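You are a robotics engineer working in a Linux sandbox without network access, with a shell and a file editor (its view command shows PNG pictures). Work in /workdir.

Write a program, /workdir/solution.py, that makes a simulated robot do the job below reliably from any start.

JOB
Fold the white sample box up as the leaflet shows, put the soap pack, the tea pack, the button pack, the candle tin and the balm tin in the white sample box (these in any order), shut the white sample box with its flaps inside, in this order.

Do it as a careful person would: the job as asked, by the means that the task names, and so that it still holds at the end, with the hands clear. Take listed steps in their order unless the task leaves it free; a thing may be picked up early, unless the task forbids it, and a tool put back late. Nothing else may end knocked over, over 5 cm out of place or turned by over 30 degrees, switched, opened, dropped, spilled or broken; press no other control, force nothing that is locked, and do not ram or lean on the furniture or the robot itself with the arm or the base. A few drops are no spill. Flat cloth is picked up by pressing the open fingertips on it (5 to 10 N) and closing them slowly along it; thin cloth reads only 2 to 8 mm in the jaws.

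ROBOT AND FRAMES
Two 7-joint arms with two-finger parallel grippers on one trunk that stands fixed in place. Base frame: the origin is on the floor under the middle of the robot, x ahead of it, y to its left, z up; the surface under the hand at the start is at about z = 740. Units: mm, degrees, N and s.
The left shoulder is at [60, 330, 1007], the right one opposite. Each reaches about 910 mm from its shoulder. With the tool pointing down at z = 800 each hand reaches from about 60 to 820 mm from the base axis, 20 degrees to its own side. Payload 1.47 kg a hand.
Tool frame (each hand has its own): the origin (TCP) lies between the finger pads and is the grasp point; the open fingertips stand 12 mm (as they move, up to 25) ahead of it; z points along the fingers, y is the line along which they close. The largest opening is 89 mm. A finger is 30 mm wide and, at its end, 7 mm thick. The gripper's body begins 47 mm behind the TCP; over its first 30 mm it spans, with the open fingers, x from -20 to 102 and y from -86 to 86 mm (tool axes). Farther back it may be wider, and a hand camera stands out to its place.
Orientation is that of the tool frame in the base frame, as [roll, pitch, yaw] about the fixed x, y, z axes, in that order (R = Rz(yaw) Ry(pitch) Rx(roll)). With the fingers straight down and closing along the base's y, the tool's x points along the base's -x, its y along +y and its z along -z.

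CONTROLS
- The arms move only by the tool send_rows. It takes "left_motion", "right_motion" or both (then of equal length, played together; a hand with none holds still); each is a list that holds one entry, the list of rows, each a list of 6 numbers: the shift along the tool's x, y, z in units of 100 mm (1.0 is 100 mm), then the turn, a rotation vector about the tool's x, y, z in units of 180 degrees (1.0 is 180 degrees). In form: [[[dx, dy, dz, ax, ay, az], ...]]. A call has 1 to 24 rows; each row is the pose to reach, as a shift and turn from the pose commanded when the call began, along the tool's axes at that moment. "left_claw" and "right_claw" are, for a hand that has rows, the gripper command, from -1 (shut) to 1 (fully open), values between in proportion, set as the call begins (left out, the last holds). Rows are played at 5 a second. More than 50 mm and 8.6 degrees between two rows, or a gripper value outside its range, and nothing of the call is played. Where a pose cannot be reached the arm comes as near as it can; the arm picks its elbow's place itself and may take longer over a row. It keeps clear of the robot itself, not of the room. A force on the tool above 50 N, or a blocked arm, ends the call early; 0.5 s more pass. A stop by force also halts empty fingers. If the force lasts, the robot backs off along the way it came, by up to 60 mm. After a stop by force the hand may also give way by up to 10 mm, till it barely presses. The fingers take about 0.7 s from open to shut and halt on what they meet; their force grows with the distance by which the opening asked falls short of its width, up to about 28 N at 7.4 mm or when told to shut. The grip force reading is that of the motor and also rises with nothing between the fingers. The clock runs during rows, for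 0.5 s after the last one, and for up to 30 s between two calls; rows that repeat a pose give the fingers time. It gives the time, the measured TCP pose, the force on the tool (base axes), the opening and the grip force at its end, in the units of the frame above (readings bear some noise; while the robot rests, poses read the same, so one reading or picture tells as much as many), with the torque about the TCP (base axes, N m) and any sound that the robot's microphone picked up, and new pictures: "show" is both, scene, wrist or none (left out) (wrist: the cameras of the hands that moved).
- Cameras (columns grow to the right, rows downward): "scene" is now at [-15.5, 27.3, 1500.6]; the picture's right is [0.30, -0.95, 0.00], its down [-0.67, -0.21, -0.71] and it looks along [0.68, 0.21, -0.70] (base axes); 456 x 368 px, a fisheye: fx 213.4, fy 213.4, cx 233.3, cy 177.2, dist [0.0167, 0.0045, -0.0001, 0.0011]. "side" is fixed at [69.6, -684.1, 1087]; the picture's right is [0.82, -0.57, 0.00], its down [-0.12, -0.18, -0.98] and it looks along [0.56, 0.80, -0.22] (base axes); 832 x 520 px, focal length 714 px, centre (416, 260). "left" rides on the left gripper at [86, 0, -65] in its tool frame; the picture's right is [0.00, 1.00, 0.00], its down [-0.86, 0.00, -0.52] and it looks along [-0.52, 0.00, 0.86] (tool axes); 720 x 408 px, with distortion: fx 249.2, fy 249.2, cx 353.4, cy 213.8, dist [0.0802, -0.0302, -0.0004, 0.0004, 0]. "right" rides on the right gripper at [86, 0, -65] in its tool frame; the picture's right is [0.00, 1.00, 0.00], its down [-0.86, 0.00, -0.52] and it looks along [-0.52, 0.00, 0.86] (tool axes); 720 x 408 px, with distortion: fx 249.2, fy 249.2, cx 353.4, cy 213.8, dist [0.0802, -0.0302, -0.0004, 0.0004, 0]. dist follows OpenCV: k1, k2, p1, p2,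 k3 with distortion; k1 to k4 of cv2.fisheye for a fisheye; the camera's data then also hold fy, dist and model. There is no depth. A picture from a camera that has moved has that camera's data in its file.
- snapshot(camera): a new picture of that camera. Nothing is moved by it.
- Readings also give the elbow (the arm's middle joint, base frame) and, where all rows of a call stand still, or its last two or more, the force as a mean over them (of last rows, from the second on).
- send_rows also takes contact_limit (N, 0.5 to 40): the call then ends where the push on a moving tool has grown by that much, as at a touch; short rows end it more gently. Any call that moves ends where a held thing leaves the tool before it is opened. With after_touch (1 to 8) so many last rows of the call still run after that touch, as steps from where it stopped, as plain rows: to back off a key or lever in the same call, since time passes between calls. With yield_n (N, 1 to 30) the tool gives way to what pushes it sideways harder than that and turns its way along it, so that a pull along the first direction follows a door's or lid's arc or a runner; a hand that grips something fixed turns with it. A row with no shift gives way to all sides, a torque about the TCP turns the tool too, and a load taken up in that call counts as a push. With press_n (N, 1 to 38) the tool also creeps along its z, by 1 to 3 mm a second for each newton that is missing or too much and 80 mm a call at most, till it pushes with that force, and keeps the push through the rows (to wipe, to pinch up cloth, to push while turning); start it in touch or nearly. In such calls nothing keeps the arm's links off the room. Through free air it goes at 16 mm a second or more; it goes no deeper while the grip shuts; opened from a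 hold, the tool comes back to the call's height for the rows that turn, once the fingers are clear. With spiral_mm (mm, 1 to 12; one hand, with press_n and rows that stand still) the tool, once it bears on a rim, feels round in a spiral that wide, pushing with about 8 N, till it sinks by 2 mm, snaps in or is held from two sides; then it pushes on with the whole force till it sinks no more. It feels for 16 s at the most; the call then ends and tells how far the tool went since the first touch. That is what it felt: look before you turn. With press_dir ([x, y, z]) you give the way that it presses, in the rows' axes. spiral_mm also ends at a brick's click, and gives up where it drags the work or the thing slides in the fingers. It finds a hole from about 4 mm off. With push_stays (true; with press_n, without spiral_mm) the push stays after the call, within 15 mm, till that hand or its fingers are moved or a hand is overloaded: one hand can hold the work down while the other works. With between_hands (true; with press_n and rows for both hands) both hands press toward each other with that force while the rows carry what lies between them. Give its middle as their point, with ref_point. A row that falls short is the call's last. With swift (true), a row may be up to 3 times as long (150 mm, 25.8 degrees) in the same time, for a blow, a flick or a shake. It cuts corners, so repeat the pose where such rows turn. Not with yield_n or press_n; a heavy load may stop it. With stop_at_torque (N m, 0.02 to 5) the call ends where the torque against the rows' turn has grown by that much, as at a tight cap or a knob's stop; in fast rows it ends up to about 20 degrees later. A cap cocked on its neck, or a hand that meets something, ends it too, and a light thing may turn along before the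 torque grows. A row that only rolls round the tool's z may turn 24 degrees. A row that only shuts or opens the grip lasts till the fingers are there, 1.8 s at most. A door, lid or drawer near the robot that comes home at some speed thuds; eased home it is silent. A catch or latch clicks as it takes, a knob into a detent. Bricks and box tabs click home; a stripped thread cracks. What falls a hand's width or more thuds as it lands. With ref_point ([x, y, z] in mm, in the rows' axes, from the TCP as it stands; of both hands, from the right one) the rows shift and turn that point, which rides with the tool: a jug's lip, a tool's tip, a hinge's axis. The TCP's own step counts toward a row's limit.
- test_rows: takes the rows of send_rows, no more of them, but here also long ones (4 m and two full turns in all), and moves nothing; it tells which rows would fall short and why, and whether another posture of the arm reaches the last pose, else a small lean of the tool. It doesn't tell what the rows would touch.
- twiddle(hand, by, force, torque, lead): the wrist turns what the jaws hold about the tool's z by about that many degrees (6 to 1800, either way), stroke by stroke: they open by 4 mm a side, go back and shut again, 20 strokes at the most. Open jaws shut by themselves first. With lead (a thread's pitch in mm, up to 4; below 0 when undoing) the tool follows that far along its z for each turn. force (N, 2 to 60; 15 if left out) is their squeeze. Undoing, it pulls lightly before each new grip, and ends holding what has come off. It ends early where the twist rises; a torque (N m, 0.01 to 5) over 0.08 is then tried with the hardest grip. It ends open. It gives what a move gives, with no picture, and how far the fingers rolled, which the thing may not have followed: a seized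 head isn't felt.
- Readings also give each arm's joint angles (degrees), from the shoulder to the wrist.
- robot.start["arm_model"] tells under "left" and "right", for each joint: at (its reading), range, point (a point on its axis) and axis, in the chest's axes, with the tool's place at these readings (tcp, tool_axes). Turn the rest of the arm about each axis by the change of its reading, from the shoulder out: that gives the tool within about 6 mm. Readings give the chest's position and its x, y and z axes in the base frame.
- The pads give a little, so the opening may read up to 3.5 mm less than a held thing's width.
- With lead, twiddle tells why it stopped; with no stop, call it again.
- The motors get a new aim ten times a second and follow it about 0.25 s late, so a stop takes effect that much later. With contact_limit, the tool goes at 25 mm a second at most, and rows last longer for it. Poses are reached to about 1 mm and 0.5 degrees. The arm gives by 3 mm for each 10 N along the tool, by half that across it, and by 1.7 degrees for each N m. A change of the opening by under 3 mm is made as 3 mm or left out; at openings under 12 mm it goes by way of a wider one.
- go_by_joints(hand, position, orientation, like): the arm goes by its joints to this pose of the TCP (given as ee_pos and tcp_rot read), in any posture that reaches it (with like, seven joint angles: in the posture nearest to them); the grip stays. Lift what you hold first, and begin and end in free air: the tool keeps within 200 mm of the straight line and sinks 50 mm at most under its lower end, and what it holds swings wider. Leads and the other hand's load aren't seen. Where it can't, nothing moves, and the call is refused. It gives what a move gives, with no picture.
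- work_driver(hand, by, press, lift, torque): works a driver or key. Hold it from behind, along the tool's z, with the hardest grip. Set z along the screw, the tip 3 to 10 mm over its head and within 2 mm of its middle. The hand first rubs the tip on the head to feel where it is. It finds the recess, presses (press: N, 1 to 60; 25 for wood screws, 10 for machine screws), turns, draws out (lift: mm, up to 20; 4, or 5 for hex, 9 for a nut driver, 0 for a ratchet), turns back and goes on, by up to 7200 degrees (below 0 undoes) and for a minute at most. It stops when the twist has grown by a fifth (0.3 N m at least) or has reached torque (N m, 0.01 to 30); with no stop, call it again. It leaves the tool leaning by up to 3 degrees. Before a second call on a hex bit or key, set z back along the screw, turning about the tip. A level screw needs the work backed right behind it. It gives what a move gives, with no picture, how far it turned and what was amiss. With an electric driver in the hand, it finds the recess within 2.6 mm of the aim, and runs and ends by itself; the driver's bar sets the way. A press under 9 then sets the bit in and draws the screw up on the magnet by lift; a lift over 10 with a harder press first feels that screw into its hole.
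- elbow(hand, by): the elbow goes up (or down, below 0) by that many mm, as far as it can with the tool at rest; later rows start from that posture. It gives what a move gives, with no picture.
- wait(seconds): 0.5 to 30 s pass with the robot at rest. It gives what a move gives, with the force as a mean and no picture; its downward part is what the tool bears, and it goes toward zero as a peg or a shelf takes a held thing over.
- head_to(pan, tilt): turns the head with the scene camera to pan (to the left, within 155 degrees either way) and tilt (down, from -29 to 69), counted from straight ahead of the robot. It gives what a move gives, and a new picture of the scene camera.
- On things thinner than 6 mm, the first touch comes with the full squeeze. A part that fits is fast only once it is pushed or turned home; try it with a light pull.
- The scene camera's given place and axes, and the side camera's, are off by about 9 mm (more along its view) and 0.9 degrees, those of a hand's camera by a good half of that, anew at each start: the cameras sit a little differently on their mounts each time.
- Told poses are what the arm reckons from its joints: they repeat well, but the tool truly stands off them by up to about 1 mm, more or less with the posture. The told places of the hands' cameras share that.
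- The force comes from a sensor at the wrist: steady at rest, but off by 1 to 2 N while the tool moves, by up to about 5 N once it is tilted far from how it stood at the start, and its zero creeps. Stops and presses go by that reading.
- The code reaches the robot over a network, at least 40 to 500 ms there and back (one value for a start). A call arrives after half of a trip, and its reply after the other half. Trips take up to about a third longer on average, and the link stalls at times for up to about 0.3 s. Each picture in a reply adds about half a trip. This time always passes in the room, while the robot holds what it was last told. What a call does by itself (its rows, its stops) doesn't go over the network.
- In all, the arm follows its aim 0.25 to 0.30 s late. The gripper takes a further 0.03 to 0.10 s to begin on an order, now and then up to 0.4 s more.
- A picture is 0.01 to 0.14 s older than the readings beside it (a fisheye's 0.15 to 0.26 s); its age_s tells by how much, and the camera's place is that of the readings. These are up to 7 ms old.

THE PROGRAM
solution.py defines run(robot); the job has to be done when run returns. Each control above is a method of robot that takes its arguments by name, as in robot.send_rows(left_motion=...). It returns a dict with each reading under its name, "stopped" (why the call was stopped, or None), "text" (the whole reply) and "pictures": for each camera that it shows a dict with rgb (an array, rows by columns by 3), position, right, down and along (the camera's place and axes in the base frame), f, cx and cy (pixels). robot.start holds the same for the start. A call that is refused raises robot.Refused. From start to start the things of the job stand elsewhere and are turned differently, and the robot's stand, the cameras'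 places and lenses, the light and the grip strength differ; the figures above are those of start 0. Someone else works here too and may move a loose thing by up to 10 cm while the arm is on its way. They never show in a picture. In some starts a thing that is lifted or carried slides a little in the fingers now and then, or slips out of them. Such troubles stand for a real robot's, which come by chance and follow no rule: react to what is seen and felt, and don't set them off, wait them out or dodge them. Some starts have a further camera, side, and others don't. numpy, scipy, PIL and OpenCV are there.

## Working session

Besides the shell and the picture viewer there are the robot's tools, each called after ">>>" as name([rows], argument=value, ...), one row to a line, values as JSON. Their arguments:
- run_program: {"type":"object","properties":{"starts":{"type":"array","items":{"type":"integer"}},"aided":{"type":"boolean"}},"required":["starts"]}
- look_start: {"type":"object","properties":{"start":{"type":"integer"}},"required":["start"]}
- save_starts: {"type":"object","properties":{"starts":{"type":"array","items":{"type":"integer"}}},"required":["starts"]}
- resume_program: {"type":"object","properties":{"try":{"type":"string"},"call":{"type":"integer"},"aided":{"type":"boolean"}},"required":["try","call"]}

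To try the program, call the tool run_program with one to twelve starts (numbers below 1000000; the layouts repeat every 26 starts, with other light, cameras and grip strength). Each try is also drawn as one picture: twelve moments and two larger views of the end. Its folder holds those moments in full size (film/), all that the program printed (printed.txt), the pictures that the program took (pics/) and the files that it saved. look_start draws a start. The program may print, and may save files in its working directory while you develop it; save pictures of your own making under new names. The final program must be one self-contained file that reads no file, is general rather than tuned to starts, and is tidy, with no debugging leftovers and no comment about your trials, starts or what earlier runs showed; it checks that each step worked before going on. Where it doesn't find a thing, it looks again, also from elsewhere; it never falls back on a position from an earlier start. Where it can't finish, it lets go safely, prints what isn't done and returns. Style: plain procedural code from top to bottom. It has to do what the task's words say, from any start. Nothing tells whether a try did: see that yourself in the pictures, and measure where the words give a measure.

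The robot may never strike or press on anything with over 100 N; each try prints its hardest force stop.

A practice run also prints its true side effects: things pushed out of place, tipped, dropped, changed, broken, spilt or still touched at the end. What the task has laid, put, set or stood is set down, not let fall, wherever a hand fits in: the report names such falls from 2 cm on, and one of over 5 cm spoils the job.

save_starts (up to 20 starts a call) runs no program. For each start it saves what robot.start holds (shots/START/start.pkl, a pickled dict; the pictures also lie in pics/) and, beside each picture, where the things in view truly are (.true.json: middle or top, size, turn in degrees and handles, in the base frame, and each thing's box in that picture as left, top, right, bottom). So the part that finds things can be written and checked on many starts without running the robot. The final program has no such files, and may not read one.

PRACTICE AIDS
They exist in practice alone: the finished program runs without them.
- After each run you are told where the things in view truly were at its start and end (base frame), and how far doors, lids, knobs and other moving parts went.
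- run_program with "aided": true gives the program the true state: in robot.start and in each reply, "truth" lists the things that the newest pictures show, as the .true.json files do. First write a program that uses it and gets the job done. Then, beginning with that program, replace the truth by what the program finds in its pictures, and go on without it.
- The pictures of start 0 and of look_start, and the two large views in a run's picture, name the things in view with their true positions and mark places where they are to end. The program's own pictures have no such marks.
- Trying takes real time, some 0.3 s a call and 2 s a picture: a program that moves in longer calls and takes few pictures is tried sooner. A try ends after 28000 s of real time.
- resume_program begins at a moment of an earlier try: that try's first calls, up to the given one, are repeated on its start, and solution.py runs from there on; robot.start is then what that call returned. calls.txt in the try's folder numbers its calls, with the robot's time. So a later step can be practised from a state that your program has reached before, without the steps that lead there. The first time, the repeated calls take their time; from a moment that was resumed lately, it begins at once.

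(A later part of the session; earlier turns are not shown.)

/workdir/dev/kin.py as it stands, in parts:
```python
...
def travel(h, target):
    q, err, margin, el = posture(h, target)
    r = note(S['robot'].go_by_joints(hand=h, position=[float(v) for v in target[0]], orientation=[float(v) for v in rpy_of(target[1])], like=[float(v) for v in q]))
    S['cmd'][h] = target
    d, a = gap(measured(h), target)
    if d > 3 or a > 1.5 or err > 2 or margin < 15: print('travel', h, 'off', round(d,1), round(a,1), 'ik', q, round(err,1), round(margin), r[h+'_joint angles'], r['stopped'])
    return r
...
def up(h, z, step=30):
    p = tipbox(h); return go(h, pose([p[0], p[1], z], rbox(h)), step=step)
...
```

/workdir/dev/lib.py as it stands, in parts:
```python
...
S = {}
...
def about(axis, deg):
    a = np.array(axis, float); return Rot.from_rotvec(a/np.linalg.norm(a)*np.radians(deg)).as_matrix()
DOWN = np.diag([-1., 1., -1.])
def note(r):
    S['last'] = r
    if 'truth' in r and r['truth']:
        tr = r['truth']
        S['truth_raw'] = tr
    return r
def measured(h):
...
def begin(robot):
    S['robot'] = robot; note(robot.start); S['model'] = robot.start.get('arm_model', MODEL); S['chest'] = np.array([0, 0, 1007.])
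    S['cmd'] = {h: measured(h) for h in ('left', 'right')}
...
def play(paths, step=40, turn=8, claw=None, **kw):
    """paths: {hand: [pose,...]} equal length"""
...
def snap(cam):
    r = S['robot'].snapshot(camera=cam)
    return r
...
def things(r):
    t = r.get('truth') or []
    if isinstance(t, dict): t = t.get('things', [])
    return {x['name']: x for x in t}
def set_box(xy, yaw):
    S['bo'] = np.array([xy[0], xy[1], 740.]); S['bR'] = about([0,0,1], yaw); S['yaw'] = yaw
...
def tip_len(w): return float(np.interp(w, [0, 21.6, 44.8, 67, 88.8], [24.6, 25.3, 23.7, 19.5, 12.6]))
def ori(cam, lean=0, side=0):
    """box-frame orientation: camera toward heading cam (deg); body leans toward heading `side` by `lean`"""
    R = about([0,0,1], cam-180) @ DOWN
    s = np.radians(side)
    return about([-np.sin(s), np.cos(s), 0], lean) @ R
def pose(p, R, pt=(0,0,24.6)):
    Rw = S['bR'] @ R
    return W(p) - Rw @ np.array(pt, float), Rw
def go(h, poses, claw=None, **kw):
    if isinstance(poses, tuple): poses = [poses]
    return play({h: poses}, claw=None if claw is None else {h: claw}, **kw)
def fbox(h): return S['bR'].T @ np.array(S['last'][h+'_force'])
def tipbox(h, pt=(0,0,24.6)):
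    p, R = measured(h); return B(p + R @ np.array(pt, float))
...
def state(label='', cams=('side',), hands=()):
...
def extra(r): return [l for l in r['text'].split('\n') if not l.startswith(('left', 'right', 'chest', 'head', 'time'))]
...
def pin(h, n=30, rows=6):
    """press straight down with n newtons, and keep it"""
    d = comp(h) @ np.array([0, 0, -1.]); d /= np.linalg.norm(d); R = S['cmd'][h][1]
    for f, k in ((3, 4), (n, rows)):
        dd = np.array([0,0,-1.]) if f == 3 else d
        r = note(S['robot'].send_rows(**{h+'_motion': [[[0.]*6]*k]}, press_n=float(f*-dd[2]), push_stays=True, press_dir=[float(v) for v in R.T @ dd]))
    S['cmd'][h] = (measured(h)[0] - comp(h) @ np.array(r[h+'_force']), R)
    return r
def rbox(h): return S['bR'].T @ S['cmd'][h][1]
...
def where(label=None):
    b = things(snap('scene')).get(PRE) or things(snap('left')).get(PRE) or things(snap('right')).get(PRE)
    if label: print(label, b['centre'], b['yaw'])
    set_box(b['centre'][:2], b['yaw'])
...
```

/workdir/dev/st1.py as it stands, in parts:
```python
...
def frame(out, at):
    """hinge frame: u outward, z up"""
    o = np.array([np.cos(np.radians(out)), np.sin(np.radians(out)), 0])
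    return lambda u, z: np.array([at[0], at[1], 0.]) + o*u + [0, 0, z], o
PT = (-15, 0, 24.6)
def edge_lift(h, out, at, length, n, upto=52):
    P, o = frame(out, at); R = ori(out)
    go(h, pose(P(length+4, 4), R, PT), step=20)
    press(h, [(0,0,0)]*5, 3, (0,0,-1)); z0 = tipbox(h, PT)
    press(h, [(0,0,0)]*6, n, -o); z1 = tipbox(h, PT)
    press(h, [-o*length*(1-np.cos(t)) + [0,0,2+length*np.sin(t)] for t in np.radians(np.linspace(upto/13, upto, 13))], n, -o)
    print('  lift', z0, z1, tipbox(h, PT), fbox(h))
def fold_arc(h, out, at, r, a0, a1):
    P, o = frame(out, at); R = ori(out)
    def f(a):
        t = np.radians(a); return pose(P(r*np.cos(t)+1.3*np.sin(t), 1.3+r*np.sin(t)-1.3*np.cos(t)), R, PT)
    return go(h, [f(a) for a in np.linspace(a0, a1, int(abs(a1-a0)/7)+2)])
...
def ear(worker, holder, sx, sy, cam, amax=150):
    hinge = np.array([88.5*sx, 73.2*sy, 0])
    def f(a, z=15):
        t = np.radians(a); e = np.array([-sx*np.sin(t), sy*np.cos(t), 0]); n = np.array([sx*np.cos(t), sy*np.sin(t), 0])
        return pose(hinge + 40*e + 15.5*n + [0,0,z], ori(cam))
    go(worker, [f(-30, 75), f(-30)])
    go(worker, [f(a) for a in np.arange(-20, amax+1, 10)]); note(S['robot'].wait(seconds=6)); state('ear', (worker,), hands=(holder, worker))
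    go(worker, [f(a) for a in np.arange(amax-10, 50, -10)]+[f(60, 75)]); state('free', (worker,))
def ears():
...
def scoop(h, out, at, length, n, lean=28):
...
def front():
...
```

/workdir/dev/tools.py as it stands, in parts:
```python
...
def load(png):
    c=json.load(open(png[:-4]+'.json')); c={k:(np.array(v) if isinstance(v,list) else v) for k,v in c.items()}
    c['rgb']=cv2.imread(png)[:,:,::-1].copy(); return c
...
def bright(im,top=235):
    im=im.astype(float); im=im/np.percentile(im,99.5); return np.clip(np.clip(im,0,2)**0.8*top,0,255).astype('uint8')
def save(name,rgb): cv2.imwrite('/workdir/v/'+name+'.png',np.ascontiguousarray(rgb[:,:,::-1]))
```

>>> resume_program(try="018_start4", call=54, aided=true)

```text
start 4: the program ran to its end; ended at 329 s after 83 calls; force stops 3, the hardest at 55 N; side effects: sample box is still touched; picture: runs/024_start4/film.png
truly, at the start (base frame, mm): white sample box middle [613.0, 259.0, 741.0], turned -2.0 degrees; soap pack middle [567.0, -116.0, 749.0], turned -28.0 degrees; white sample box inside top [613.0, 260.0, 743.0], turned -2.0 degrees; tea pack middle [455.0, -172.0, 749.0], turned 81.0 degrees; button pack middle [583.0, -210.0, 748.0], turned -110.0 degrees; candle tin middle [657.0, -116.0, 749.0], turned 23.0 degrees; balm tin middle [656.0, -7.0, 749.0], turned 13.0 degrees; white sample box left front ear middle [497.0, 159.0, 741.0], turned to -0.0 degrees (shut 90.0, open 0.0); white sample box left side middle [500.0, 262.0, 741.0], turned to -0.0 degrees (shut 90.0, open 0.0); white sample box left back ear middle [503.0, 364.0, 741.0], turned to 0.0 degrees (shut 90.0, open 0.0); white sample box front wall middle [610.0, 156.0, 741.0], turned to -0.0 degrees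 (shut 90.0, open 0.0); white sample box wall top middle [609.0, 126.0, 741.0], turned to -0.0 degrees (shut 90.0, open 0.0); white sample box inner wall middle [608.0, 96.0, 741.0], turned to -0.0 degrees (shut 90.0, open 0.0); white sample box back wall middle [616.0, 362.0, 741.0], turned to -0.0 degrees (shut 90.0, open 0.0); white sample box left lid wing middle [516.0, 466.0, 741.0], turned to 0.0 degrees (shut 90.0, open 0.0)
truly, at the end (base frame, mm): white sample box middle [511.0, 107.0, 741.0], turned -11.0 degrees; soap pack middle [572.0, -120.0, 749.0], turned -32.0 degrees; white sample box inside top [511.0, 109.0, 743.0], turned -11.0 degrees; tea pack middle [455.0, -172.0, 749.0], turned 81.0 degrees; button pack middle [583.0, -210.0, 748.0], turned -110.0 degrees; candle tin middle [657.0, -116.0, 749.0], turned 23.0 degrees; balm tin middle [656.0, -7.0, 749.0], turned 13.0 degrees; white sample box wall top middle [485.0, -24.0, 742.0], turned to 0.1 degrees (shut 90.0, open 0.0); white sample box inner wall middle [479.0, -52.0, 742.0], turned to -0.1 degrees (shut 90.0, open 0.0); white sample box front wall middle [491.0, 6.0, 741.0], turned to -0.0 degrees (shut 90.0, open 0.0); white sample box left back ear middle [469.0, 189.0, 768.0], turned to 91.8 degrees (shut 90.0, open 0.0); white sample box left front ear middle [404.0, 24.0, 768.0], turned to -2.6 degrees (shut 90.0, open 0.0); white sample box back wall middle [531.0, 208.0, 741.0], turned to 0.2 degrees (shut 90.0, open 0.0); white sample box left side middle [426.0, 124.0, 768.0], turned to 89.4 degrees (shut 90.0, open 0.0); white sample box right back ear middle [586.0, 169.0, 772.0], turned to 85.4 degrees (shut 90.0, open 0.0); white sample box right side middle [600.0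, 89.0, 768.0], turned to 81.2 degrees (shut 90.0, open 0.0)
truly, parts that move: white sample box left front ear turns from 90 (shut) to 0 (open) degrees: -0 at the start, -38.6 to 2.8 on the way, -2.6 at the end; white sample box left side turns from 90 (shut) to 0 (open) degrees: -0 at the start, -0 to 149.2 on the way, 89.4 at the end; white sample box left back ear turns from 90 (shut) to 0 (open) degrees: 0 at the start, -38.6 to 155.1 on the way, 91.8 at the end; white sample box front wall turns from 90 (shut) to 0 (open) degrees: -0 at the start, -0 to 1.2 on the way, -0 at the end; white sample box wall top turns from 90 (shut) to 0 (open) degrees: -0 at the start, -0 to 0.5 on the way, 0.1 at the end; white sample box inner wall turns from 90 (shut) to 0 (open) degrees: -0 at the start, -0.1 to -0 on the way, -0.1 at the end; white sample box back wall turns from 90 (shut) to 0 (open) degrees: -0 at the start, -1.2 to 0.2 on the way, 0.2 at the end; white sample box left lid wing turns from 90 (shut) to 0 (open) degrees: 0 at the start, 0 to 0.1 on the way, 0.1 at the end
 tilt 0 ?IW,LID,LW,RW,FL l [-57.6  -0.5   2.4] F[-3.5  0.4 26.5] r [67.9 -0.7 27.2] F[ 4.5 -1.8  6.9]
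free | LS=79 RS=86 RF=-9 RB=-9 | box [0. 0. 1.] 0 tilt 0 ?IW,LID,LW,RW,FL l [-57.5  -0.5   2.4] F[-3.7  0.3 26.9] r [123.5  -0.9  37.3] F[-0.1 -0.   0.2]
box [461.0, 108.0, 741.0] -10.0
over | LS=147 RS=86 LF=-28 RF=-9 LB=-28 RB=-9 | box [0. 0. 1.] 0 tilt 0 ?IW,LID,LW,RW,FL r [57.8  0.4  2.2] F[-0.  -1.  24.1] l [-67.2  -1.   26.1] F[-11.    2.9  15.6]
over | LS=149 RS=86 LF=-39 RF=-9 LB=-39 RB=-9 | box [0. 0. 1.] 0 tilt 0 ?IW,LID,LW,RW,FL r [58.   0.4  2.2] F[ 0.1 -0.9 23.8] l [-65.5  -1.   23.8] F[-5.2  1.7  7.4]
free | LS=89 RS=86 LF=-20 RF=-9 LB=-20 RB=-9 | box [0. 0. 1.] 0 tilt 0 ?IW,LID,LW,RW,FL r [58.1  0.4  2.2] F[ 0.1 -1.  23.9] l [-124.    -0.9   37.3] F[ 0.   0.  -0.2]
box [459.0, 106.0, 742.0] -10.0
ear | LS=81 RS=86 RF=-9 LB=155 RB=-9 | box [3. 1. 1.] -1 tilt 0 ?LF,LID,LW,RW,FL r [ 57.2 -40.7   2.3] F[-0.7 -1.7 21.1] l [-55.2  46.1  14.8] F[-0.1  0.4  0. ]
free | LS=80 RS=86 RF=-9 LB=92 | box [3. 1. 1.] -1 tilt 0 ?LF,RB,LID,RW,FL 
ear | LS=80 RS=83 LF=-20 LB=92 RB=145 | box [ 1. -1.  1.] -1 tilt 0 ?RF,LID,LW,RW,FL r [-54.4 -39.6   2.3] F[-0.4 -0.1 19.9] l [54.3 46.6 14.3] F[-0.8  0.4  0. ]
free | LS=80 RS=82 LF=-20 LB=92 RB=86 | box [ 1. -1.  1.] -1 tilt 0 ?RF,LID,LW,RW,FL 
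ear | LS=80 RS=81 RF=144 LB=92 RB=86 | box [ 1. -3.  1.] -1 tilt 0 ?LF,LID,LW,RW,FL l [-55.   39.5   2.3] F[-0.8 -0.  20.3] r [ 51.  -52.4  15.3] F[-0.3 -0.1  0.2]
free | LS=80 RS=81 RF=85 LB=92 RB=86 | box [ 1. -3.  1.] -1 tilt 0 ?LF,LID,LW,RW,FL 
stopped: stopped in row 3 (right hand): the force on the tool passed its limit at 50 N (the readings are from after the stop); the commanded pose is now the measured one
stopped: stopped in row 7 (right hand): the force on the tool passed its limit at 55 N (the readings are from after the stop); the commanded pose is now the measured one
ear | LS=90 RS=81 LF=-8 RF=85 LB=92 RB=86 FW=1 BW=-1 | box [9. 3. 3.] 0 tilt 1 ?IW,LID,LW,RW,FL l [55.9 39.4  6.2] F[-0.4 -0.3 -0.6] r [-91.3 -98.6  43.6] F[-0.7 -0.5  4. ]
stopped: stopped in row 3 (right hand): the force on the tool passed its limit at 50 N (the readings are from after the stop); the commanded pose is now the measured one
free | LS=92 RS=81 LF=3 RF=85 LB=92 RB=85 FW=1 BW=-1 | box [39. 20.  2.] -7 tilt 1 ?IW,LID,LW,RW,FL 
box [501.0, 119.0, 742.0] -17.0
scoop | LS=89 RS=81 LF=-3 LB=92 RB=85 | box [13. -9.  1.] 6 tilt 0 ?RF,LID,LW,RW,FL r [   0.7 -136.4   28.1] F[-0.2  0.   0.4]
```

```bash
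cd /workdir/dev; sed -n '55,84p' ../runs/024_start4/calls.txt | tr '\n' ';'; python3 - <<'EOF'
s=open('st1.py').read()
s=s.replace("""    go(worker, [f(-30, 75), f(-30)])
    go(worker, [f(a) for a in np.arange(-20, amax+1, 10)])""","""    go(worker, [f(-45, 75), f(-45, 60)]); go(worker, f(-45), contact_limit=4)
    go(worker, [f(a) for a in np.arange(-30, amax+1, 10)])""")
s+='''
def square():
    play({L: [pose([-125,0,90], ori(90))], Rr: [pose([125,0,90], ori(-90))]})
    play({L: [pose([-125,0,35], ori(90))], Rr: [pose([125,0,35], ori(-90))]})
    play({L: [pose([-99,0,35], ori(90))], Rr: [pose([99,0,35], ori(-90))]}, step=5); state('square', ('right', 'left'), hands=(L, Rr))
    play({L: [pose([-115,0,35], ori(90)), pose([-115,0,90], ori(90))], Rr: [pose([115,0,35], ori(-90)), pose([115,0,90], ori(-90))]}); state('free', ('right', 'left'))
    where('box')
'''
open('st1.py','w').write(s)
EOF
cat > e1.py <<'EOF'
def run(robot):
    begin(robot); where('box')
    ears(); square()
    front()
EOF
cat lib.py st1.py e1.py > ../solution.py
```

```text
55 122.8 s snapshot;56 124.4 s send_rows;57 126.0 s send_rows;58 127.8 s send_rows;59 130.0 s send_rows;60 134.0 s send_rows;61 134.4 s snapshot;62 145.6 s wait;63 146.2 s snapshot;64 150.3 s send_rows;65 150.8 s snapshot;66 152.8 s send_rows;67 153.2 s snapshot;68 155.2 s send_rows;69 157.5 s send_rows;70 159.3 s send_rows;71 161.4 s send_rows;72 165.4 s send_rows;73 165.9 s snapshot;74 177.1 s wait;75 177.5 s snapshot;76 181.9 s send_rows;77 182.3 s snapshot;78 184.3 s send_rows;79 184.7 s snapshot;80 187.3 s send_rows;81 189.3 s send_rows;82 192.8 s send_rows;83 198.9 s go_by_joints;84 201.2 s send_rows;
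```

>>> resume_program(try="024_start4", call=79, aided=true)

```text
start 4: the program ran to its end; ended at 372 s after 86 calls; force stops 0; side effects: sample box is still touched; sample box inner is still touched; picture: runs/025_start4/film.png
truly, at the start (base frame, mm): white sample box middle [613.0, 259.0, 741.0], turned -2.0 degrees; soap pack middle [567.0, -116.0, 749.0], turned -28.0 degrees; white sample box inside top [613.0, 260.0, 743.0], turned -2.0 degrees; tea pack middle [455.0, -172.0, 749.0], turned 81.0 degrees; button pack middle [583.0, -210.0, 748.0], turned -110.0 degrees; candle tin middle [657.0, -116.0, 749.0], turned 23.0 degrees; balm tin middle [656.0, -7.0, 749.0], turned 13.0 degrees; white sample box left front ear middle [497.0, 159.0, 741.0], turned to -0.0 degrees (shut 90.0, open 0.0); white sample box left side middle [500.0, 262.0, 741.0], turned to -0.0 degrees (shut 90.0, open 0.0); white sample box left back ear middle [503.0, 364.0, 741.0], turned to 0.0 degrees (shut 90.0, open 0.0); white sample box front wall middle [610.0, 156.0, 741.0], turned to -0.0 degrees (shut 90.0, open 0.0); white sample box wall top middle [609.0, 126.0, 741.0], turned to -0.0 degrees (shut 90.0, open 0.0); white sample box inner wall middle [608.0, 96.0, 741.0], turned to -0.0 degrees (shut 90.0, open 0.0); white sample box back wall middle [616.0, 362.0, 741.0], turned to -0.0 degrees (shut 90.0, open 0.0); white sample box left lid wing middle [516.0, 466.0, 741.0], turned to 0.0 degrees (shut 90.0, open 0.0)
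truly, at the end (base frame, mm): white sample box middle [457.0, 108.0, 741.0], turned -10.0 degrees; soap pack middle [567.0, -116.0, 749.0], turned -28.0 degrees; white sample box inside top [457.0, 110.0, 743.0], turned -10.0 degrees; tea pack middle [455.0, -172.0, 749.0], turned 81.0 degrees; button pack middle [583.0, -210.0, 748.0], turned -110.0 degrees; candle tin middle [657.0, -116.0, 749.0], turned 23.0 degrees; balm tin middle [656.0, -7.0, 749.0], turned 13.0 degrees; white sample box inner wall middle [449.0, 66.0, 794.0], turned to 9.0 degrees (shut 90.0, open 0.0); white sample box wall top middle [444.0, 37.0, 795.0], turned to 83.4 degrees (shut 90.0, open 0.0); white sample box front wall middle [443.0, 33.0, 768.0], turned to 90.7 degrees (shut 90.0, open 0.0); white sample box left back ear middle [413.0, 191.0, 769.0], turned to 90.1 degrees (shut 90.0, open 0.0); white sample box left front ear middle [387.0, 50.0, 769.0], turned to 96.9 degrees (shut 90.0, open 0.0); white sample box right back ear middle [528.0, 171.0, 769.0], turned to 87.5 degrees (shut 90.0, open 0.0); white sample box right front ear middle [502.0, 29.0, 769.0], turned to 97.3 degrees (shut 90.0, open 0.0); white sample box back wall middle [476.0, 210.0, 741.0], turned to 0.2 degrees (shut 90.0, open 0.0); white sample box left side middle [371.0, 124.0, 768.0], turned to 88.3 degrees (shut 90.0, open 0.0)
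truly, parts that move: white sample box left front ear turns from 90 (shut) to 0 (open) degrees: -0 at the start, -38.6 to 142.1 on the way, 96.9 at the end; white sample box left side turns from 90 (shut) to 0 (open) degrees: -0 at the start, -0 to 149.2 on the way, 88.3 at the end; white sample box left back ear turns from 90 (shut) to 0 (open) degrees: 0 at the start, -38.6 to 153.3 on the way, 90.1 at the end; white sample box front wall turns from 90 (shut) to 0 (open) degrees: -0 at the start, -0 to 90.7 on the way, 90.7 at the end; white sample box wall top turns from 90 (shut) to 0 (open) degrees: -0 at the start, -0 to 83.4 on the way, 83.4 at the end; white sample box inner wall turns from 90 (shut) to 0 (open) degrees: -0 at the start, -0 to 13 on the way, 9 at the end; white sample box back wall turns from 90 (shut) to 0 (open) degrees: -0 at the start, -0 to 0.2 on the way, 0.2 at the end; white sample box left lid wing turns from 90 (shut) to 0 (open) degrees: 0 at the start, 0 to 0.1 on the way, 0.1 at the end
box [459.0, 106.0, 742.0] -10.0
ear | LS=83 RS=86 RF=-9 LB=153 RB=-9 | box [1. 0. 1.] -1 tilt 0 ?LF,LID,LW,RW,FL r [ 56.  -39.2   2.2] F[-0.6 -0.4 20.6] l [-54.5  46.7  15.4] F[0.3 0.5 0. ]
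free | LS=82 RS=86 RF=-9 LB=90 | box [1. 0. 1.] -1 tilt 0 ?LF,RB,LID,RW,FL 
ear | LS=82 RS=80 LF=-20 LB=90 RB=148 | box [0. 0. 1.] 0 tilt 0 ?RF,LID,LW,RW,FL r [-54.7 -39.4   2.2] F[-1.5 -0.3 20.5] l [54.4 46.2 15. ] F[-0.7  0.3  0. ]
free | LS=82 RS=80 LF=-20 LB=90 RB=88 | box [0. 0. 1.] 0 tilt 0 ?RF,LID,LW,RW,FL 
ear | LS=82 RS=84 RF=142 LB=90 RB=88 | box [-1. -1.  1.] 0 tilt 0 ?LF,LID,LW,RW,FL l [-55.1  39.7   2.4] F[-2.3  0.9 21.2] r [ 50.2 -52.6  15.7] F[-0.6 -0.1  0.6]
free | LS=82 RS=83 RF=84 LB=90 RB=88 | box [-1. -1.  1.] 0 tilt 0 ?LF,LID,LW,RW,FL 
ear | LS=87 RS=83 LF=141 RF=84 LB=90 RB=88 | box [-2. -1.  1.] 0 tilt 0 ?IW,LID,LW,RW,FL l [55.2 40.1  2.3] F[-1.5  0.3 20. ] r [-51.3 -53.   15.3] F[ 0.2 -0.2  0.5]
free | RS=83 LF=83 RF=84 LB=90 RB=88 | box [-2. -1.  1.] 0 tilt 0 ?LS,LID,LW,RW,FL 
box [456.0, 106.0, 741.0] -10.0
square | LS=92 RS=92 LF=83 RF=84 LB=90 RB=88 | box [0. 0. 2.] 0 tilt 0 ?IW,LID,LW,RW,FL l [-99.4   0.4  34.3] F[-2.   0.2 -0.8] r [100.1  -0.8  35.6] F[ 1.4  0.5 -0.1]
free | LS=90 RS=86 LF=83 RF=84 LB=90 RB=88 | box [0. 0. 2.] 0 tilt 0 ?IW,LID,LW,RW,FL 
box [456.0, 106.0, 742.0] -10.0
scoop | LS=90 RS=86 LF=83 LB=90 RB=88 FW=13 WT=9 IW=8 | box [1. 2. 1.] 0 tilt 0 ?RF,LID,LW,RW,FL r [  -0.1 -180.6   16.1] F[-0.2 -3.5  0.2]
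up | LS=86 RS=85 LF=89 LB=90 RB=88 FW=83 WT=7 IW=6 | box [1. 2. 1.] 0 tilt 0 ?RF,LID,LW,RW,FL r [ -0.4 -92.1  87.3] F[ 0.4 -1.   1.1]
30 | LS=86 RS=85 LF=90 LB=90 RB=88 FW=91 WT=14 IW=11 | box [1. 2. 1.] 0 tilt 0 ?RF,LID,LW,RW,FL r [  0.1 -72.3  87.9] F[-0.3 -3.7  0.9]
45 | LS=86 RS=85 LF=92 LB=90 RB=88 FW=91 WT=29 IW=13 | box [1. 2. 1.] 0 tilt 0 ?RF,LID,LW,RW,FL r [  0.2 -61.7  83.1] F[-0.  -2.8  2.1]
60 | LS=86 RS=84 LF=93 LB=90 RB=88 FW=91 WT=43 IW=13 | box [1. 2. 1.] 0 tilt 0 ?RF,LID,LW,RW,FL r [  0.4 -54.5  76.5] F[-0.5 -1.8  3.1]
75 | LS=86 LF=95 RF=95 LB=90 RB=88 FW=91 WT=59 IW=12 | box [1. 2. 1.] 0 tilt 0 ?RS,LID,LW,RW,FL r [  0.3 -49.4  67.9] F[ 0.1 -0.5  3.9]
90 | LS=87 LF=96 RF=97 LB=90 RB=88 FW=91 WT=73 IW=12 | box [1. 2. 1.] 0 tilt 0 ?RS,LID,LW,RW,FL r [  0.4 -46.8  58.8] F[ 0.1 -0.2  5.4]
105 | LS=88 LF=97 RF=97 LB=90 RB=88 FW=91 WT=82 IW=10 | box [1. 2. 1.] 0 tilt 0 ?RS,LID,LW,RW,FL r [  0.6 -46.4  55.8] F[-4.3 -4.4 18.2]
```

```bash
cd /workdir/dev; cat >> st1.py <<'EOF'
def claw_of(w): return w/44.4-1
def sounds():
    for l in extra(S['last']):
        if 'sound' in l or 'heard' in l or 'click' in l: print('  >>', l)
def hold_ears():
    RL = ori(90, 12, 90)
    def at(y, z, w): return pose([0, y, z], RL, (0,0,tip_len(w)))
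    play({L: [at(74, 90, 88.8), at(74, 68, 88.8)]}, claw={L: 1})
    go(L, at(74, 45, 88.8), contact_limit=2); z = tipbox(L, (0,0,12.6))[2]; print('ear top', z); state('touch', ('left',), hands=(L,))
    go(L, [at(72, z-4, 78), at(70, z-6, 78)], claw=claw_of(78)); state('78', ('left',), hands=(L,))
    go(L, [at(65, z-9, 68), at(60, z-10, 68)], claw=claw_of(68)); state('68', ('left',), hands=(L,))
    pin(L, 30); state('held', ('left',), hands=(L,))
def front2():
    play({Rr: [pose([0,-200,75], ori(-90), PT)]})
    hold_ears()
    scoop(Rr, -90, (0,-76.5), 112, 8); state('scoop', ('right',), hands=(Rr,))
    if fbox(Rr)[1] > -1: raise SystemExit
    R = ori(-90, 28, -90)
    go(Rr, [pose([0, -77.8-94*np.cos(t), 94*np.sin(t)], R, PT) for t in np.radians(np.arange(20, 91, 10))], step=8); state('up', ('right',), hands=(Rr, L))
    for a in (30, 60, 80, 92):
        t = np.radians(a)
        go(Rr, pose([0, -76.5+44*np.sin(t)-1.3*np.cos(t), 54.5+44*np.cos(t)+1.3*np.sin(t)], ori(-90, 28*(1-a/105), -90), PT), step=6); state(a, ('right',), hands=(Rr,))
        if np.linalg.norm(fbox(Rr)) > 15: break
    note(S['robot'].wait(seconds=6))
    go(Rr, [pose([0,-50,85], ori(-90), PT), pose([0,-90,95], ori(-90), PT), pose([0,-140,85], ori(-90), PT)], step=15); state('free', ('right',))
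def roll():
    R = ori(0)
    def at(y, z, w): return pose([0, y-w/2-2, z], R, (0,0,tip_len(w)))
    go(Rr, at(-150, 80, 44), claw=claw_of(44))
    for y, z in ((-110, 77), (-72, 77), (-48, 66), (-40, 55), (-39, 42), (-39, 28)):
        go(Rr, at(y, z, 44), step=6); state((y, z), ('right',), hands=(Rr,))
        if np.linalg.norm(fbox(Rr)) > 20: raise SystemExit
    for w, z in ((30, 22), (18, 20), (10, 20), (0, 20)):
        go(Rr, [at(min(-79+max(w, 9.3)+2, 0), z, max(w, 9.3))]*3, claw=claw_of(w)); state(w, ('right',), hands=(Rr,)); print(S['last']['right_gripper_width'], S['last']['right_finger_force']); sounds()
    go(Rr, [at(-67.7, 20, 9.3)]*3, claw=claw_of(30)); state('open', ('right',), hands=(Rr,)); sounds()
EOF
cat > e1.py <<'EOF'
def run(robot):
    begin(robot); where('box')
    front2(); roll(); snap('side')
EOF
cat lib.py st1.py e1.py > ../solution.py
```

```text
(no output)
```

>>> resume_program(try="019_start4", call=103, aided=true)

```text
start 4: the program ran to its end; ended at 334 s after 54 calls; force stops 0; side effects: sample box inner is still touched; sample box right back ear is still touched; sample box left side is still touched; sample box left back ear is still touched; picture: runs/026_start4/film.png
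truly, at the start (base frame, mm): white sample box middle [613.0, 259.0, 741.0], turned -2.0 degrees; soap pack middle [567.0, -116.0, 749.0], turned -28.0 degrees; white sample box inside top [613.0, 260.0, 743.0], turned -2.0 degrees; tea pack middle [455.0, -172.0, 749.0], turned 81.0 degrees; button pack middle [583.0, -210.0, 748.0], turned -110.0 degrees; candle tin middle [657.0, -116.0, 749.0], turned 23.0 degrees; balm tin middle [656.0, -7.0, 749.0], turned 13.0 degrees; white sample box left front ear middle [497.0, 159.0, 741.0], turned to -0.0 degrees (shut 90.0, open 0.0); white sample box left side middle [500.0, 262.0, 741.0], turned to -0.0 degrees (shut 90.0, open 0.0); white sample box left back ear middle [503.0, 364.0, 741.0], turned to 0.0 degrees (shut 90.0, open 0.0); white sample box front wall middle [610.0, 156.0, 741.0], turned to -0.0 degrees (shut 90.0, open 0.0); white sample box wall top middle [609.0, 126.0, 741.0], turned to -0.0 degrees (shut 90.0, open 0.0); white sample box inner wall middle [608.0, 96.0, 741.0], turned to -0.0 degrees (shut 90.0, open 0.0); white sample box back wall middle [616.0, 362.0, 741.0], turned to -0.0 degrees (shut 90.0, open 0.0); white sample box left lid wing middle [516.0, 466.0, 741.0], turned to 0.0 degrees (shut 90.0, open 0.0)
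truly, at the end (base frame, mm): white sample box middle [458.0, 108.0, 741.0], turned -8.0 degrees; soap pack middle [567.0, -116.0, 749.0], turned -28.0 degrees; white sample box inside top [458.0, 109.0, 743.0], turned -8.0 degrees; tea pack middle [455.0, -172.0, 749.0], turned 81.0 degrees; button pack middle [583.0, -210.0, 748.0], turned -110.0 degrees; candle tin middle [657.0, -116.0, 749.0], turned 23.0 degrees; balm tin middle [656.0, -7.0, 749.0], turned 13.0 degrees; white sample box wall top middle [447.0, 34.0, 796.0], turned to 68.3 degrees (shut 90.0, open 0.0); white sample box inner wall middle [449.0, 46.0, 773.0], turned to 91.6 degrees (shut 90.0, open 0.0); white sample box front wall middle [447.0, 31.0, 768.0], turned to 88.4 degrees (shut 90.0, open 0.0); white sample box left back ear middle [412.0, 183.0, 767.0], turned to 101.5 degrees (shut 90.0, open 0.0); white sample box back wall middle [473.0, 210.0, 742.0], turned to 0.2 degrees (shut 90.0, open 0.0); white sample box left front ear middle [391.0, 43.0, 767.0], turned to 89.6 degrees (shut 90.0, open 0.0); white sample box right front ear middle [505.0, 26.0, 769.0], turned to 89.4 degrees (shut 90.0, open 0.0); white sample box right back ear middle [526.0, 168.0, 769.0], turned to 97.4 degrees (shut 90.0, open 0.0); white sample box left side middle [373.0, 120.0, 768.0], turned to 91.6 degrees (shut 90.0, open 0.0)
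truly, parts that move: white sample box left front ear turns from 90 (shut) to 0 (open) degrees: -0 at the start, -0 to 90.1 on the way, 89.6 at the end; white sample box left side turns from 90 (shut) to 0 (open) degrees: -0 at the start, -0 to 92 on the way, 91.6 at the end; white sample box left back ear turns from 90 (shut) to 0 (open) degrees: 0 at the start, 0 to 103.3 on the way, 101.5 at the end; white sample box front wall turns from 90 (shut) to 0 (open) degrees: -0 at the start, -0 to 90.5 on the way, 88.4 at the end; white sample box wall top turns from 90 (shut) to 0 (open) degrees: -0 at the start, -0 to 85.1 on the way, 68.3 at the end; white sample box inner wall turns from 90 (shut) to 0 (open) degrees: -0 at the start, -0 to 106.5 on the way, 91.6 at the end; white sample box back wall turns from 90 (shut) to 0 (open) degrees: -0 at the start, -0 to 0.2 on the way, 0.2 at the end; white sample box left lid wing turns from 90 (shut) to 0 (open) degrees: 0 at the start, 0 to 0 on the way, 0 at the end
98 FW=82 WT=7 IW=6 | box [0. 4. 1.] 2 tilt 0 ?RS,LID,LW,RW,FL r [  0.  -91.6  87.4] F[-0.2 -1.1  1.2] l [-16.3  62.   10.4] F[-0.2  3.9 15.7]
30 | LS=92 LF=90 RF=90 LB=102 RB=100 FW=90 WT=12 IW=10 | box [2. 5. 1.] 3 tilt 0 ?RS,LID,LW,RW,FL r [  1.  -72.   88.5] F[ 1.2 -2.4  0.5]
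60 | LS=92 LF=90 RF=92 LB=103 RB=100 FW=90 WT=41 IW=13 | box [2. 5. 1.] 3 tilt 0 ?RS,LID,LW,RW,FL r [  0.9 -54.5  76.5] F[-0.4 -2.3  3.1]
80 | LS=92 LF=90 RF=94 LB=103 RB=100 FW=90 WT=64 IW=13 | box [2. 5. 1.] 3 tilt 0 ?RS,LID,LW,RW,FL r [  0.5 -47.9  64.2] F[-0.1 -0.5  3.6]
92 | LS=92 LF=90 RF=94 LB=103 RB=100 FW=90 WT=68 IW=18 | box [2. 5. 1.] 3 tilt 0 ?RS,LID,LW,RW,FL r [  0.6 -46.8  59.2] F[-1.7 -2.1  8.9]
free | LS=92 RS=86 LF=90 LB=103 RB=100 FW=51 WT=40 IW=6 | box [2. 5. 1.] 3 tilt 0 ?RF,LID,LW,RW,FL 
(-110, 77) | LS=92 LF=90 RF=89 LB=103 RB=100 FW=53 WT=40 IW=6 | box [2. 5. 1.] 3 tilt 0 ?RS,LID,LW,RW,FL r [  -0.3 -134.4   76.2] F[0.  0.  0.3]
(-72, 77) | LS=92 LF=90 RF=89 LB=103 RB=100 FW=77 WT=46 IW=7 | box [2. 5. 1.] 3 tilt 0 ?RS,LID,LW,RW,FL r [  0.3 -96.   76.8] F[-0.5 -0.5  0.8]
(-48, 66) | LS=92 LF=90 RF=93 LB=103 RB=100 FW=90 WT=59 IW=10 | box [2. 5. 1.] 3 tilt 0 ?RS,LID,LW,RW,FL r [ -0.3 -72.4  65.6] F[-1.  -1.   1.9]
(-40, 55) | LS=92 LF=90 RF=94 LB=103 RB=100 FW=90 WT=66 IW=15 | box [2. 5. 1.] 3 tilt 0 ?RS,LID,LW,RW,FL r [ -0.1 -62.7  57.3] F[-0.7  0.1  4.3]
(-39, 42) | LS=92 LF=90 RF=94 LB=103 RB=100 FW=90 WT=72 IW=26 | box [2. 5. 1.] 3 tilt 0 ?RS,LID,LW,RW,FL r [ -0.1 -57.9  47.9] F[-1.8  3.4  7.7]
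(-39, 28) | LS=92 LF=90 RF=89 LB=103 RB=101 FW=86 WT=79 IW=41 | box [2. 5. 1.] 3 tilt 0 ?RS,LID,LW,RW,FL r [  0.2 -56.9  34.6] F[-0.7  4.6  7.7]
stopped: stopped in row 3 (right hand): the held thing left the tool; the commanded pose is now the measured one
30 | LS=92 LF=90 RF=89 LB=103 RB=101 FW=88 WT=84 IW=63 | box [2. 4. 1.] 3 tilt 0 ?RS,LID,LW,RW,FL r [  0.3 -61.4  25.5] F[0.1 2.2 1.1]
30.8 0.6
18 | LS=91 LF=90 RF=90 LB=102 RB=100 FW=89 WT=85 IW=80 | box [1. 3. 1.] 2 tilt 0 ?RS,LID,LW,RW,FL r [ -0.6 -67.1  23.3] F[-0.4  5.7  2.8]
19.2 2.6
10 | LS=91 LF=90 RF=90 LB=102 RB=98 FW=89 WT=77 IW=92 | box [1. 1. 1.] 2 tilt 0 ?RS,LID,LW,RW,FL r [ -1.6 -69.9  23.6] F[-2.8  5.   6.1]
16.0 15.6
0 | LS=92 LF=90 RF=90 LB=102 RB=98 FW=90 WT=70 IW=106 | box [1. 1. 1.] 2 tilt 0 ?RS,LID,LW,RW,FL r [ -1.8 -71.5  23.7] F[-3.3  2.2  6.3]
13.1 27.6
open | LS=92 LF=90 RF=89 LB=102 RB=97 FW=88 WT=68 IW=92 | box [1. 1. 1.] 2 tilt 0 ?RS,LID,LW,RW,FL r [ -1.9 -72.9  24. ] F[-0.2  1.6  1.6]
```

```bash
cd /workdir; head -8 runs/026_start4/printed.txt | cut -c1-220; ls runs/026_start4/pics | tail -5; tail -22 runs/026_start4/calls.txt | tr '\n' ';'; python3 - <<'EOF'
import cv2,glob,numpy as np,sys
sys.path.insert(0,'dev'); from tools import *
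f=sorted(glob.glob('runs/026_start4/pics/*.png'))
a=load([x for x in f if 'right' in x][-1])['rgb']; b=load([x for x in f if 'side' in x][-1])['rgb']
a=cv2.resize(bright(a),None,fx=1.3,fy=1.3); b=bright(b)
im=np.zeros((a.shape[0]+b.shape[0],max(a.shape[1],b.shape[1]),3),'uint8'); im[:a.shape[0],:a.shape[1]]=a; im[a.shape[0]:,:b.shape[1]]=b; save('a',im)
EOF
```

```text
box [457.0, 107.0, 741.0] -10.0
ear top 57.26628968694172
touch | LS=78 RS=80 LB=87 RB=87 | box [ 0. -1.  1.] 0 tilt 0 ?LF,RF,LW,RW,FL l [ 0.5 71.4 45.5] F[-0.3  0.  -0.7]
78 | LS=83 RS=84 LB=91 RB=91 | box [ 0. -1.  1.] 0 tilt 0 ?LF,RF,LW,RW,FL l [ 0.8 68.7 45.2] F[-0.6  0.8  2.7]
68 | LS=88 RS=88 LB=103 RB=104 | box [ 0. -1.  1.] 0 tilt 0 ?LF,RF,LW,RW,FL l [ 0.7 58.1 44.3] F[-0.1  0.2  2.7]
held | LS=92 RS=84 LF=87 LB=102 RB=96 | box [ 0. -1.  1.] 0 tilt 0 ?RF,FW,LW,RW,FL l [-12.   58.9  17.8] F[-0.6 -0.5  4.5]
scoop | LS=92 RS=86 LF=88 LB=101 RB=97 FW=13 WT=9 IW=8 | box [0. 4. 1.] 1 tilt 0 ?RF,LID,LW,RW,FL r [   0.1 -179.7   15.3] F[ 0.4 -3.4  0.3]
up | LS=92 LF=89 RF=89 LB=102 RB=98 FW=82 WT=7 IW=6 | box [0. 4. 1.] 2 tilt 0 ?RS,LID,LW,RW,FL r [  0.  -91.6  87.4] F[-0.2 -1.1  1.2] l [-16.3  62.   10.4] F[-0.2  3.9 15.7]
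190_right.png
193_right.json
193_right.png
194_side.json
194_side.png
136 306.6 s snapshot;137 309.1 s send_rows;138 309.5 s snapshot;139 311.7 s send_rows;140 312.1 s snapshot;141 313.9 s send_rows;142 314.3 s snapshot;143 316.1 s send_rows;144 316.6 s snapshot;145 318.9 s send_rows;146 319.3 s snapshot;147 321.9 s send_rows;148 322.3 s snapshot;149 324.1 s send_rows;150 324.6 s snapshot;151 326.8 s send_rows;152 327.4 s snapshot;153 329.2 s send_rows;154 329.6 s snapshot;155 332.5 s send_rows;156 333.0 s snapshot;157 333.7 s snapshot;
```

View /workdir/v/a.png

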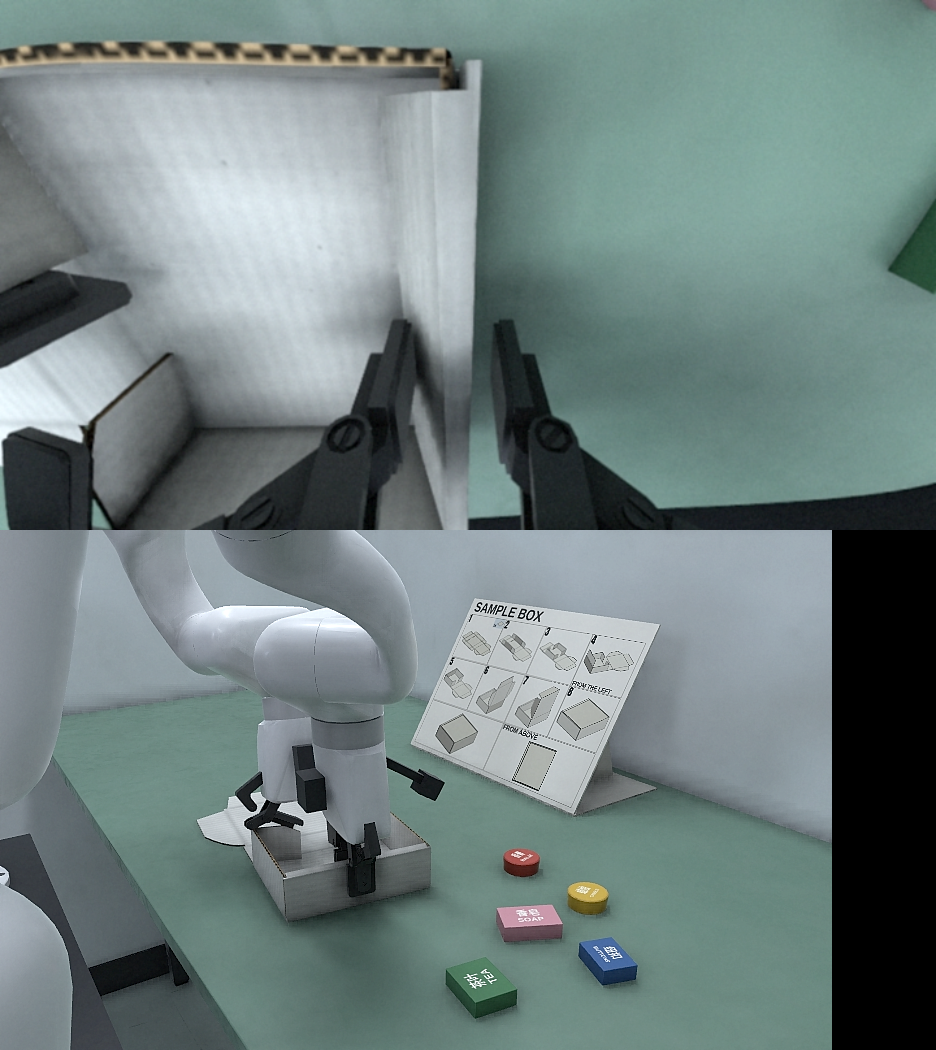

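```bash
cd /workdir/dev; cat > e1.py <<'EOF'
def run(robot):
    begin(robot); set_box([458,108], -8)
    go(L, pose(tipbox(L)+[5,0,70], rbox(L)), step=10); print('L width', S['last']['left_gripper_width']); go(L, pose(tipbox(L)+[0,60,30], rbox(L)), claw=-1); print('L width', S['last']['left_gripper_width'])
    state('L gone', ('right',), hands=(Rr,)); snap('side')
    R = ori(0)
    def at(x, z, w): return pose([x, -73.2, z], R, (0,0,25))
    go(Rr, [at(0, 24, 22)]*2, claw=claw_of(22)); state('open', ('right',), hands=(Rr,))
    go(Rr, [at(0, 8, 22)], step=4); state('low', ('right',), hands=(Rr,))
    go(Rr, [at(0, 8, 22)]*6, claw=-1); state('shut', ('right',), hands=(Rr,)); print(S['last']['right_gripper_width'], S['last']['right_finger_force'], extra(S['last']))
    go(Rr, [at(0, 8, 22)]*2, claw=claw_of(22)); state('open', ('right',), hands=(Rr,)); print(extra(S['last']))
    snap('side')
EOF
cat lib.py st1.py e1.py > ../solution.py
```

```text
(no output)
```

>>> resume_program(try="026_start4", call=154, aided=true)

```text
start 4: the program ran to its end; ended at 346 s after 13 calls; force stops 0; side effects: none; picture: runs/027_start4/film.png
truly, at the start (base frame, mm): white sample box middle [613.0, 259.0, 741.0], turned -2.0 degrees; soap pack middle [567.0, -116.0, 749.0], turned -28.0 degrees; white sample box inside top [613.0, 260.0, 743.0], turned -2.0 degrees; tea pack middle [455.0, -172.0, 749.0], turned 81.0 degrees; button pack middle [583.0, -210.0, 748.0], turned -110.0 degrees; candle tin middle [657.0, -116.0, 749.0], turned 23.0 degrees; balm tin middle [656.0, -7.0, 749.0], turned 13.0 degrees; white sample box left front ear middle [497.0, 159.0, 741.0], turned to -0.0 degrees (shut 90.0, open 0.0); white sample box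 left side middle [500.0, 262.0, 741.0], turned to -0.0 degrees (shut 90.0, open 0.0); white sample box left back ear middle [503.0, 364.0, 741.0], turned to 0.0 degrees (shut 90.0, open 0.0); white sample box front wall middle [610.0, 156.0, 741.0], turned to -0.0 degrees (shut 90.0, open 0.0); white sample box wall top middle [609.0, 126.0, 741.0], turned to -0.0 degrees (shut 90.0, open 0.0); white sample box inner wall middle [608.0, 96.0, 741.0], turned to -0.0 degrees (shut 90.0, open 0.0); white sample box back wall middle [616.0, 362.0, 741.0], turned to -0.0 degrees (shut 90.0, open 0.0); white sample box left lid wing middle [516.0, 466.0, 741.0], turned to 0.0 degrees (shut 90.0, open 0.0)
truly, at the end (base frame, mm): white sample box middle [462.0, 107.0, 742.0], turned -9.0 degrees; soap pack middle [567.0, -116.0, 749.0], turned -28.0 degrees; white sample box inside top [463.0, 109.0, 743.0], turned -9.0 degrees; tea pack middle [455.0, -172.0, 749.0], turned 81.0 degrees; button pack middle [583.0, -210.0, 748.0], turned -110.0 degrees; candle tin middle [657.0, -116.0, 749.0], turned 23.0 degrees; balm tin middle [656.0, -7.0, 749.0], turned 13.0 degrees; white sample box inner wall middle [452.0, 38.0, 771.0], turned to 108.1 degrees (shut 90.0, open 0.0); white sample box front wall middle [450.0, 31.0, 768.0], turned to 89.8 degrees (shut 90.0, open 0.0); white sample box wall top middle [451.0, 34.0, 796.0], turned to 70.7 degrees (shut 90.0, open 0.0); white sample box left front ear middle [395.0, 43.0, 768.0], turned to 89.6 degrees (shut 90.0, open 0.0); white sample box right front ear middle [508.0, 25.0, 769.0], turned to 89.6 degrees (shut 90.0, open 0.0); white sample box left side middle [377.0, 120.0, 768.0], turned to 90.8 degrees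 (shut 90.0, open 0.0); white sample box right side middle [549.0, 93.0, 768.0], turned to 88.4 degrees (shut 90.0, open 0.0); white sample box left back ear middle [418.0, 190.0, 768.0], turned to 87.1 degrees (shut 90.0, open 0.0); white sample box back wall middle [479.0, 209.0, 742.0], turned to -0.0 degrees (shut 90.0, open 0.0)
truly, parts that move: white sample box left front ear turns from 90 (shut) to 0 (open) degrees: -0 at the start, -0 to 90.1 on the way, 89.6 at the end; white sample box left side turns from 90 (shut) to 0 (open) degrees: -0 at the start, -0 to 92 on the way, 90.8 at the end; white sample box left back ear turns from 90 (shut) to 0 (open) degrees: 0 at the start, 0 to 103.3 on the way, 87.1 at the end; white sample box front wall turns from 90 (shut) to 0 (open) degrees: -0 at the start, -0 to 90.5 on the way, 89.8 at the end; white sample box wall top turns from 90 (shut) to 0 (open) degrees: -0 at the start, -0 to 85.1 on the way, 70.7 at the end; white sample box inner wall turns from 90 (shut) to 0 (open) degrees: -0 at the start, -0 to 110.1 on the way, 108.1 at the end; white sample box back wall turns from 90 (shut) to 0 (open) degrees: -0 at the start, -0.4 to 0.4 on the way, -0 at the end; white sample box left lid wing turns from 90 (shut) to 0 (open) degrees: 0 at the start, 0 to 0 on the way, 0 at the end
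L width 67.3
L width 0.0
L gone | LS=92 RS=88 LF=90 RF=90 LB=87 FW=90 WT=70 IW=110 | box [ 4. -1.  2.] -2 tilt 0 ?RB,LID,LW,RW,FL r [ -2.9 -75.   23.2] F[-1.4  0.9  7.4]
open | LS=91 RS=88 LF=90 RF=90 LB=87 FW=90 WT=70 IW=108 | box [ 4. -2.  2.] -2 tilt 0 ?RB,LID,LW,RW,FL r [  1.8 -77.   20.8] F[-0.2  0.2  0.1]
low | LS=91 RS=88 LF=90 RF=90 LB=87 FW=90 WT=70 IW=108 | box [ 4. -2.  2.] -2 tilt 0 ?RB,LID,LW,RW,FL r [ -0.9 -72.1   7.8] F[-0.2  0.4  0.3]
shut | LS=91 RS=88 LF=90 RF=90 LB=87 FW=90 WT=71 IW=110 | box [5. 1. 2.] -1 tilt 0 ?RB,LID,LW,RW,FL r [  0.6 -73.3   9.2] F[-0.2 -0.   0.5]
9.1 27.5 []
open | LS=91 RS=88 LF=90 RF=90 LB=87 FW=90 WT=71 IW=108 | box [ 4. -0.  2.] -1 tilt 0 ?RB,LID,LW,RW,FL r [  0.6 -73.7   9. ] F[-0.2  0.2  0.3]
[]
```

```bash
cd /workdir/dev; python3 - <<'EOF'
s=open('lib0.py').read()
s=s.replace("""    S['last'] = r
""","""    S['last'] = r
    for l in r.get('text', '').split('\\n'):
        if any(k in l for k in ('sound', 'heard', 'click', 'thud', 'crack')): print('  >>', l)
""")
open('lib0.py','w').write(s)
EOF
cat >> st1.py <<'EOF'
def world_pose(xy, z, heading, w):
    R = about([0,0,1], heading-180) @ DOWN
    return np.array([xy[0], xy[1], 740+z+tip_len(w)]), R
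def near_heading(a, want): return want + (a-want+90) % 180 - 90
def park(name, to):
    t = things(snap('scene'))[name]; w = t['size'][1]
    hd = near_heading(t['yaw'], 0)
    go(Rr, world_pose(t['centre'], 90, hd, w), claw=claw_of(w+22)); go(Rr, world_pose(t['centre'], 6, hd, w), step=25)
    go(Rr, [world_pose(t['centre'], 6, hd, w)]*3, claw=-1); print(name, S['last']['right_gripper_width'], fbox(Rr))
    go(Rr, world_pose(t['centre'], 45, hd, w)); print(fbox(Rr)); go(Rr, [world_pose(to, 45, 0, w), world_pose(to, 12, 0, w)])
    go(Rr, world_pose(to, 2, 0, w), contact_limit=2)
    go(Rr, [S['cmd'][Rr]]*2, claw=claw_of(w+12)); go(Rr, world_pose(to, 90, 0, w))
def grip_wall():
    R = ori(0)
    go(Rr, [pose([0,-73.2,90], R), pose([0,-73.2,15], R)], claw=claw_of(35), step=25)
    go(Rr, [pose([0,-73.2,15], R)]*3, claw=-1)
def free_wall():
    go(Rr, [S['cmd'][Rr]]*2, claw=claw_of(25)); up(Rr, 90)
def move_box(xy, yaw):
    grip_wall(); set_box(xy, yaw); go(Rr, pose([0,-73.2,15], ori(0)), step=20, turn=4); free_wall(); where('moved')
def crease(worker, holder, out, at, length, hold_at, amax, n=14):
    P, o = frame(out, at); hold_at = np.array(hold_at, float)
    play({holder: [pose(hold_at+[0,0,75], ori(out+180))], worker: [pose(P(length+9, 75), ori(out), PT)]}, claw={L:-1, Rr:-1})
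    play({holder: [pose(hold_at+[0,0,7], ori(out+180))], worker: [pose(P(length+9, 30), ori(out), PT)]}, step=25)
    pin(holder, 32)
    edge_lift(worker, out, at, length, n); state('lifted', (worker,), hands=(holder, worker))
    fold_arc(worker, out, at, length-10, 75, amax); note(S['robot'].wait(seconds=8)); state('over', (worker,), hands=(holder, worker))
    fold_arc(worker, out, at, length-10, amax, 60); state('free', (worker,), hands=(holder, worker))
    play({holder: [pose(hold_at+[0,0,75], ori(out+180))], worker: [pose(P(45, 75), ori(out), PT)]}, step=25)
    where('box')
EOF
cat > e1.py <<'EOF'
def run(robot):
    begin(robot); where('box')
    up(Rr, 75); go(Rr, pose([0,-73.2,70], ori(0)), claw=-1); go(Rr, pose([0,-73.2,50], ori(0)), contact_limit=2); print(tipbox(Rr))
    pin(Rr, 30); state('top', ('right',), hands=(Rr,)); up(Rr, 90); state('free', ('right',), hands=(Rr,))
    travel(L, pose([-100,250,120], ori(180)))
    park('tea pack', (380,-400)); park('soap pack', (470,-400)); park('button pack', (560,-400)); park('candle tin', (650,-350)); park('balm tin', (650,-270))
    where('box'); move_box((470,-110), 0)
    crease(L, Rr, 180, (-82,215), 46, (55,215,0), 140)
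    crease(Rr, L, 0, (82,215), 46, (-55,215,0), 140)
    up(L, 120); go(Rr, pose([50,100,120], ori(-90))); travel(L, pose([0,330,120], ori(90)))
    crease(L, Rr, 90, (0,272.7), 46.3, (0,145,0), 135)
    snap('side')
EOF
cat lib0.py kin.py > lib.py; cat lib.py st1.py e1.py > ../solution.py; tail -1 ../runs/027_start4/calls.txt
```

```text
167 345.5 s snapshot
```

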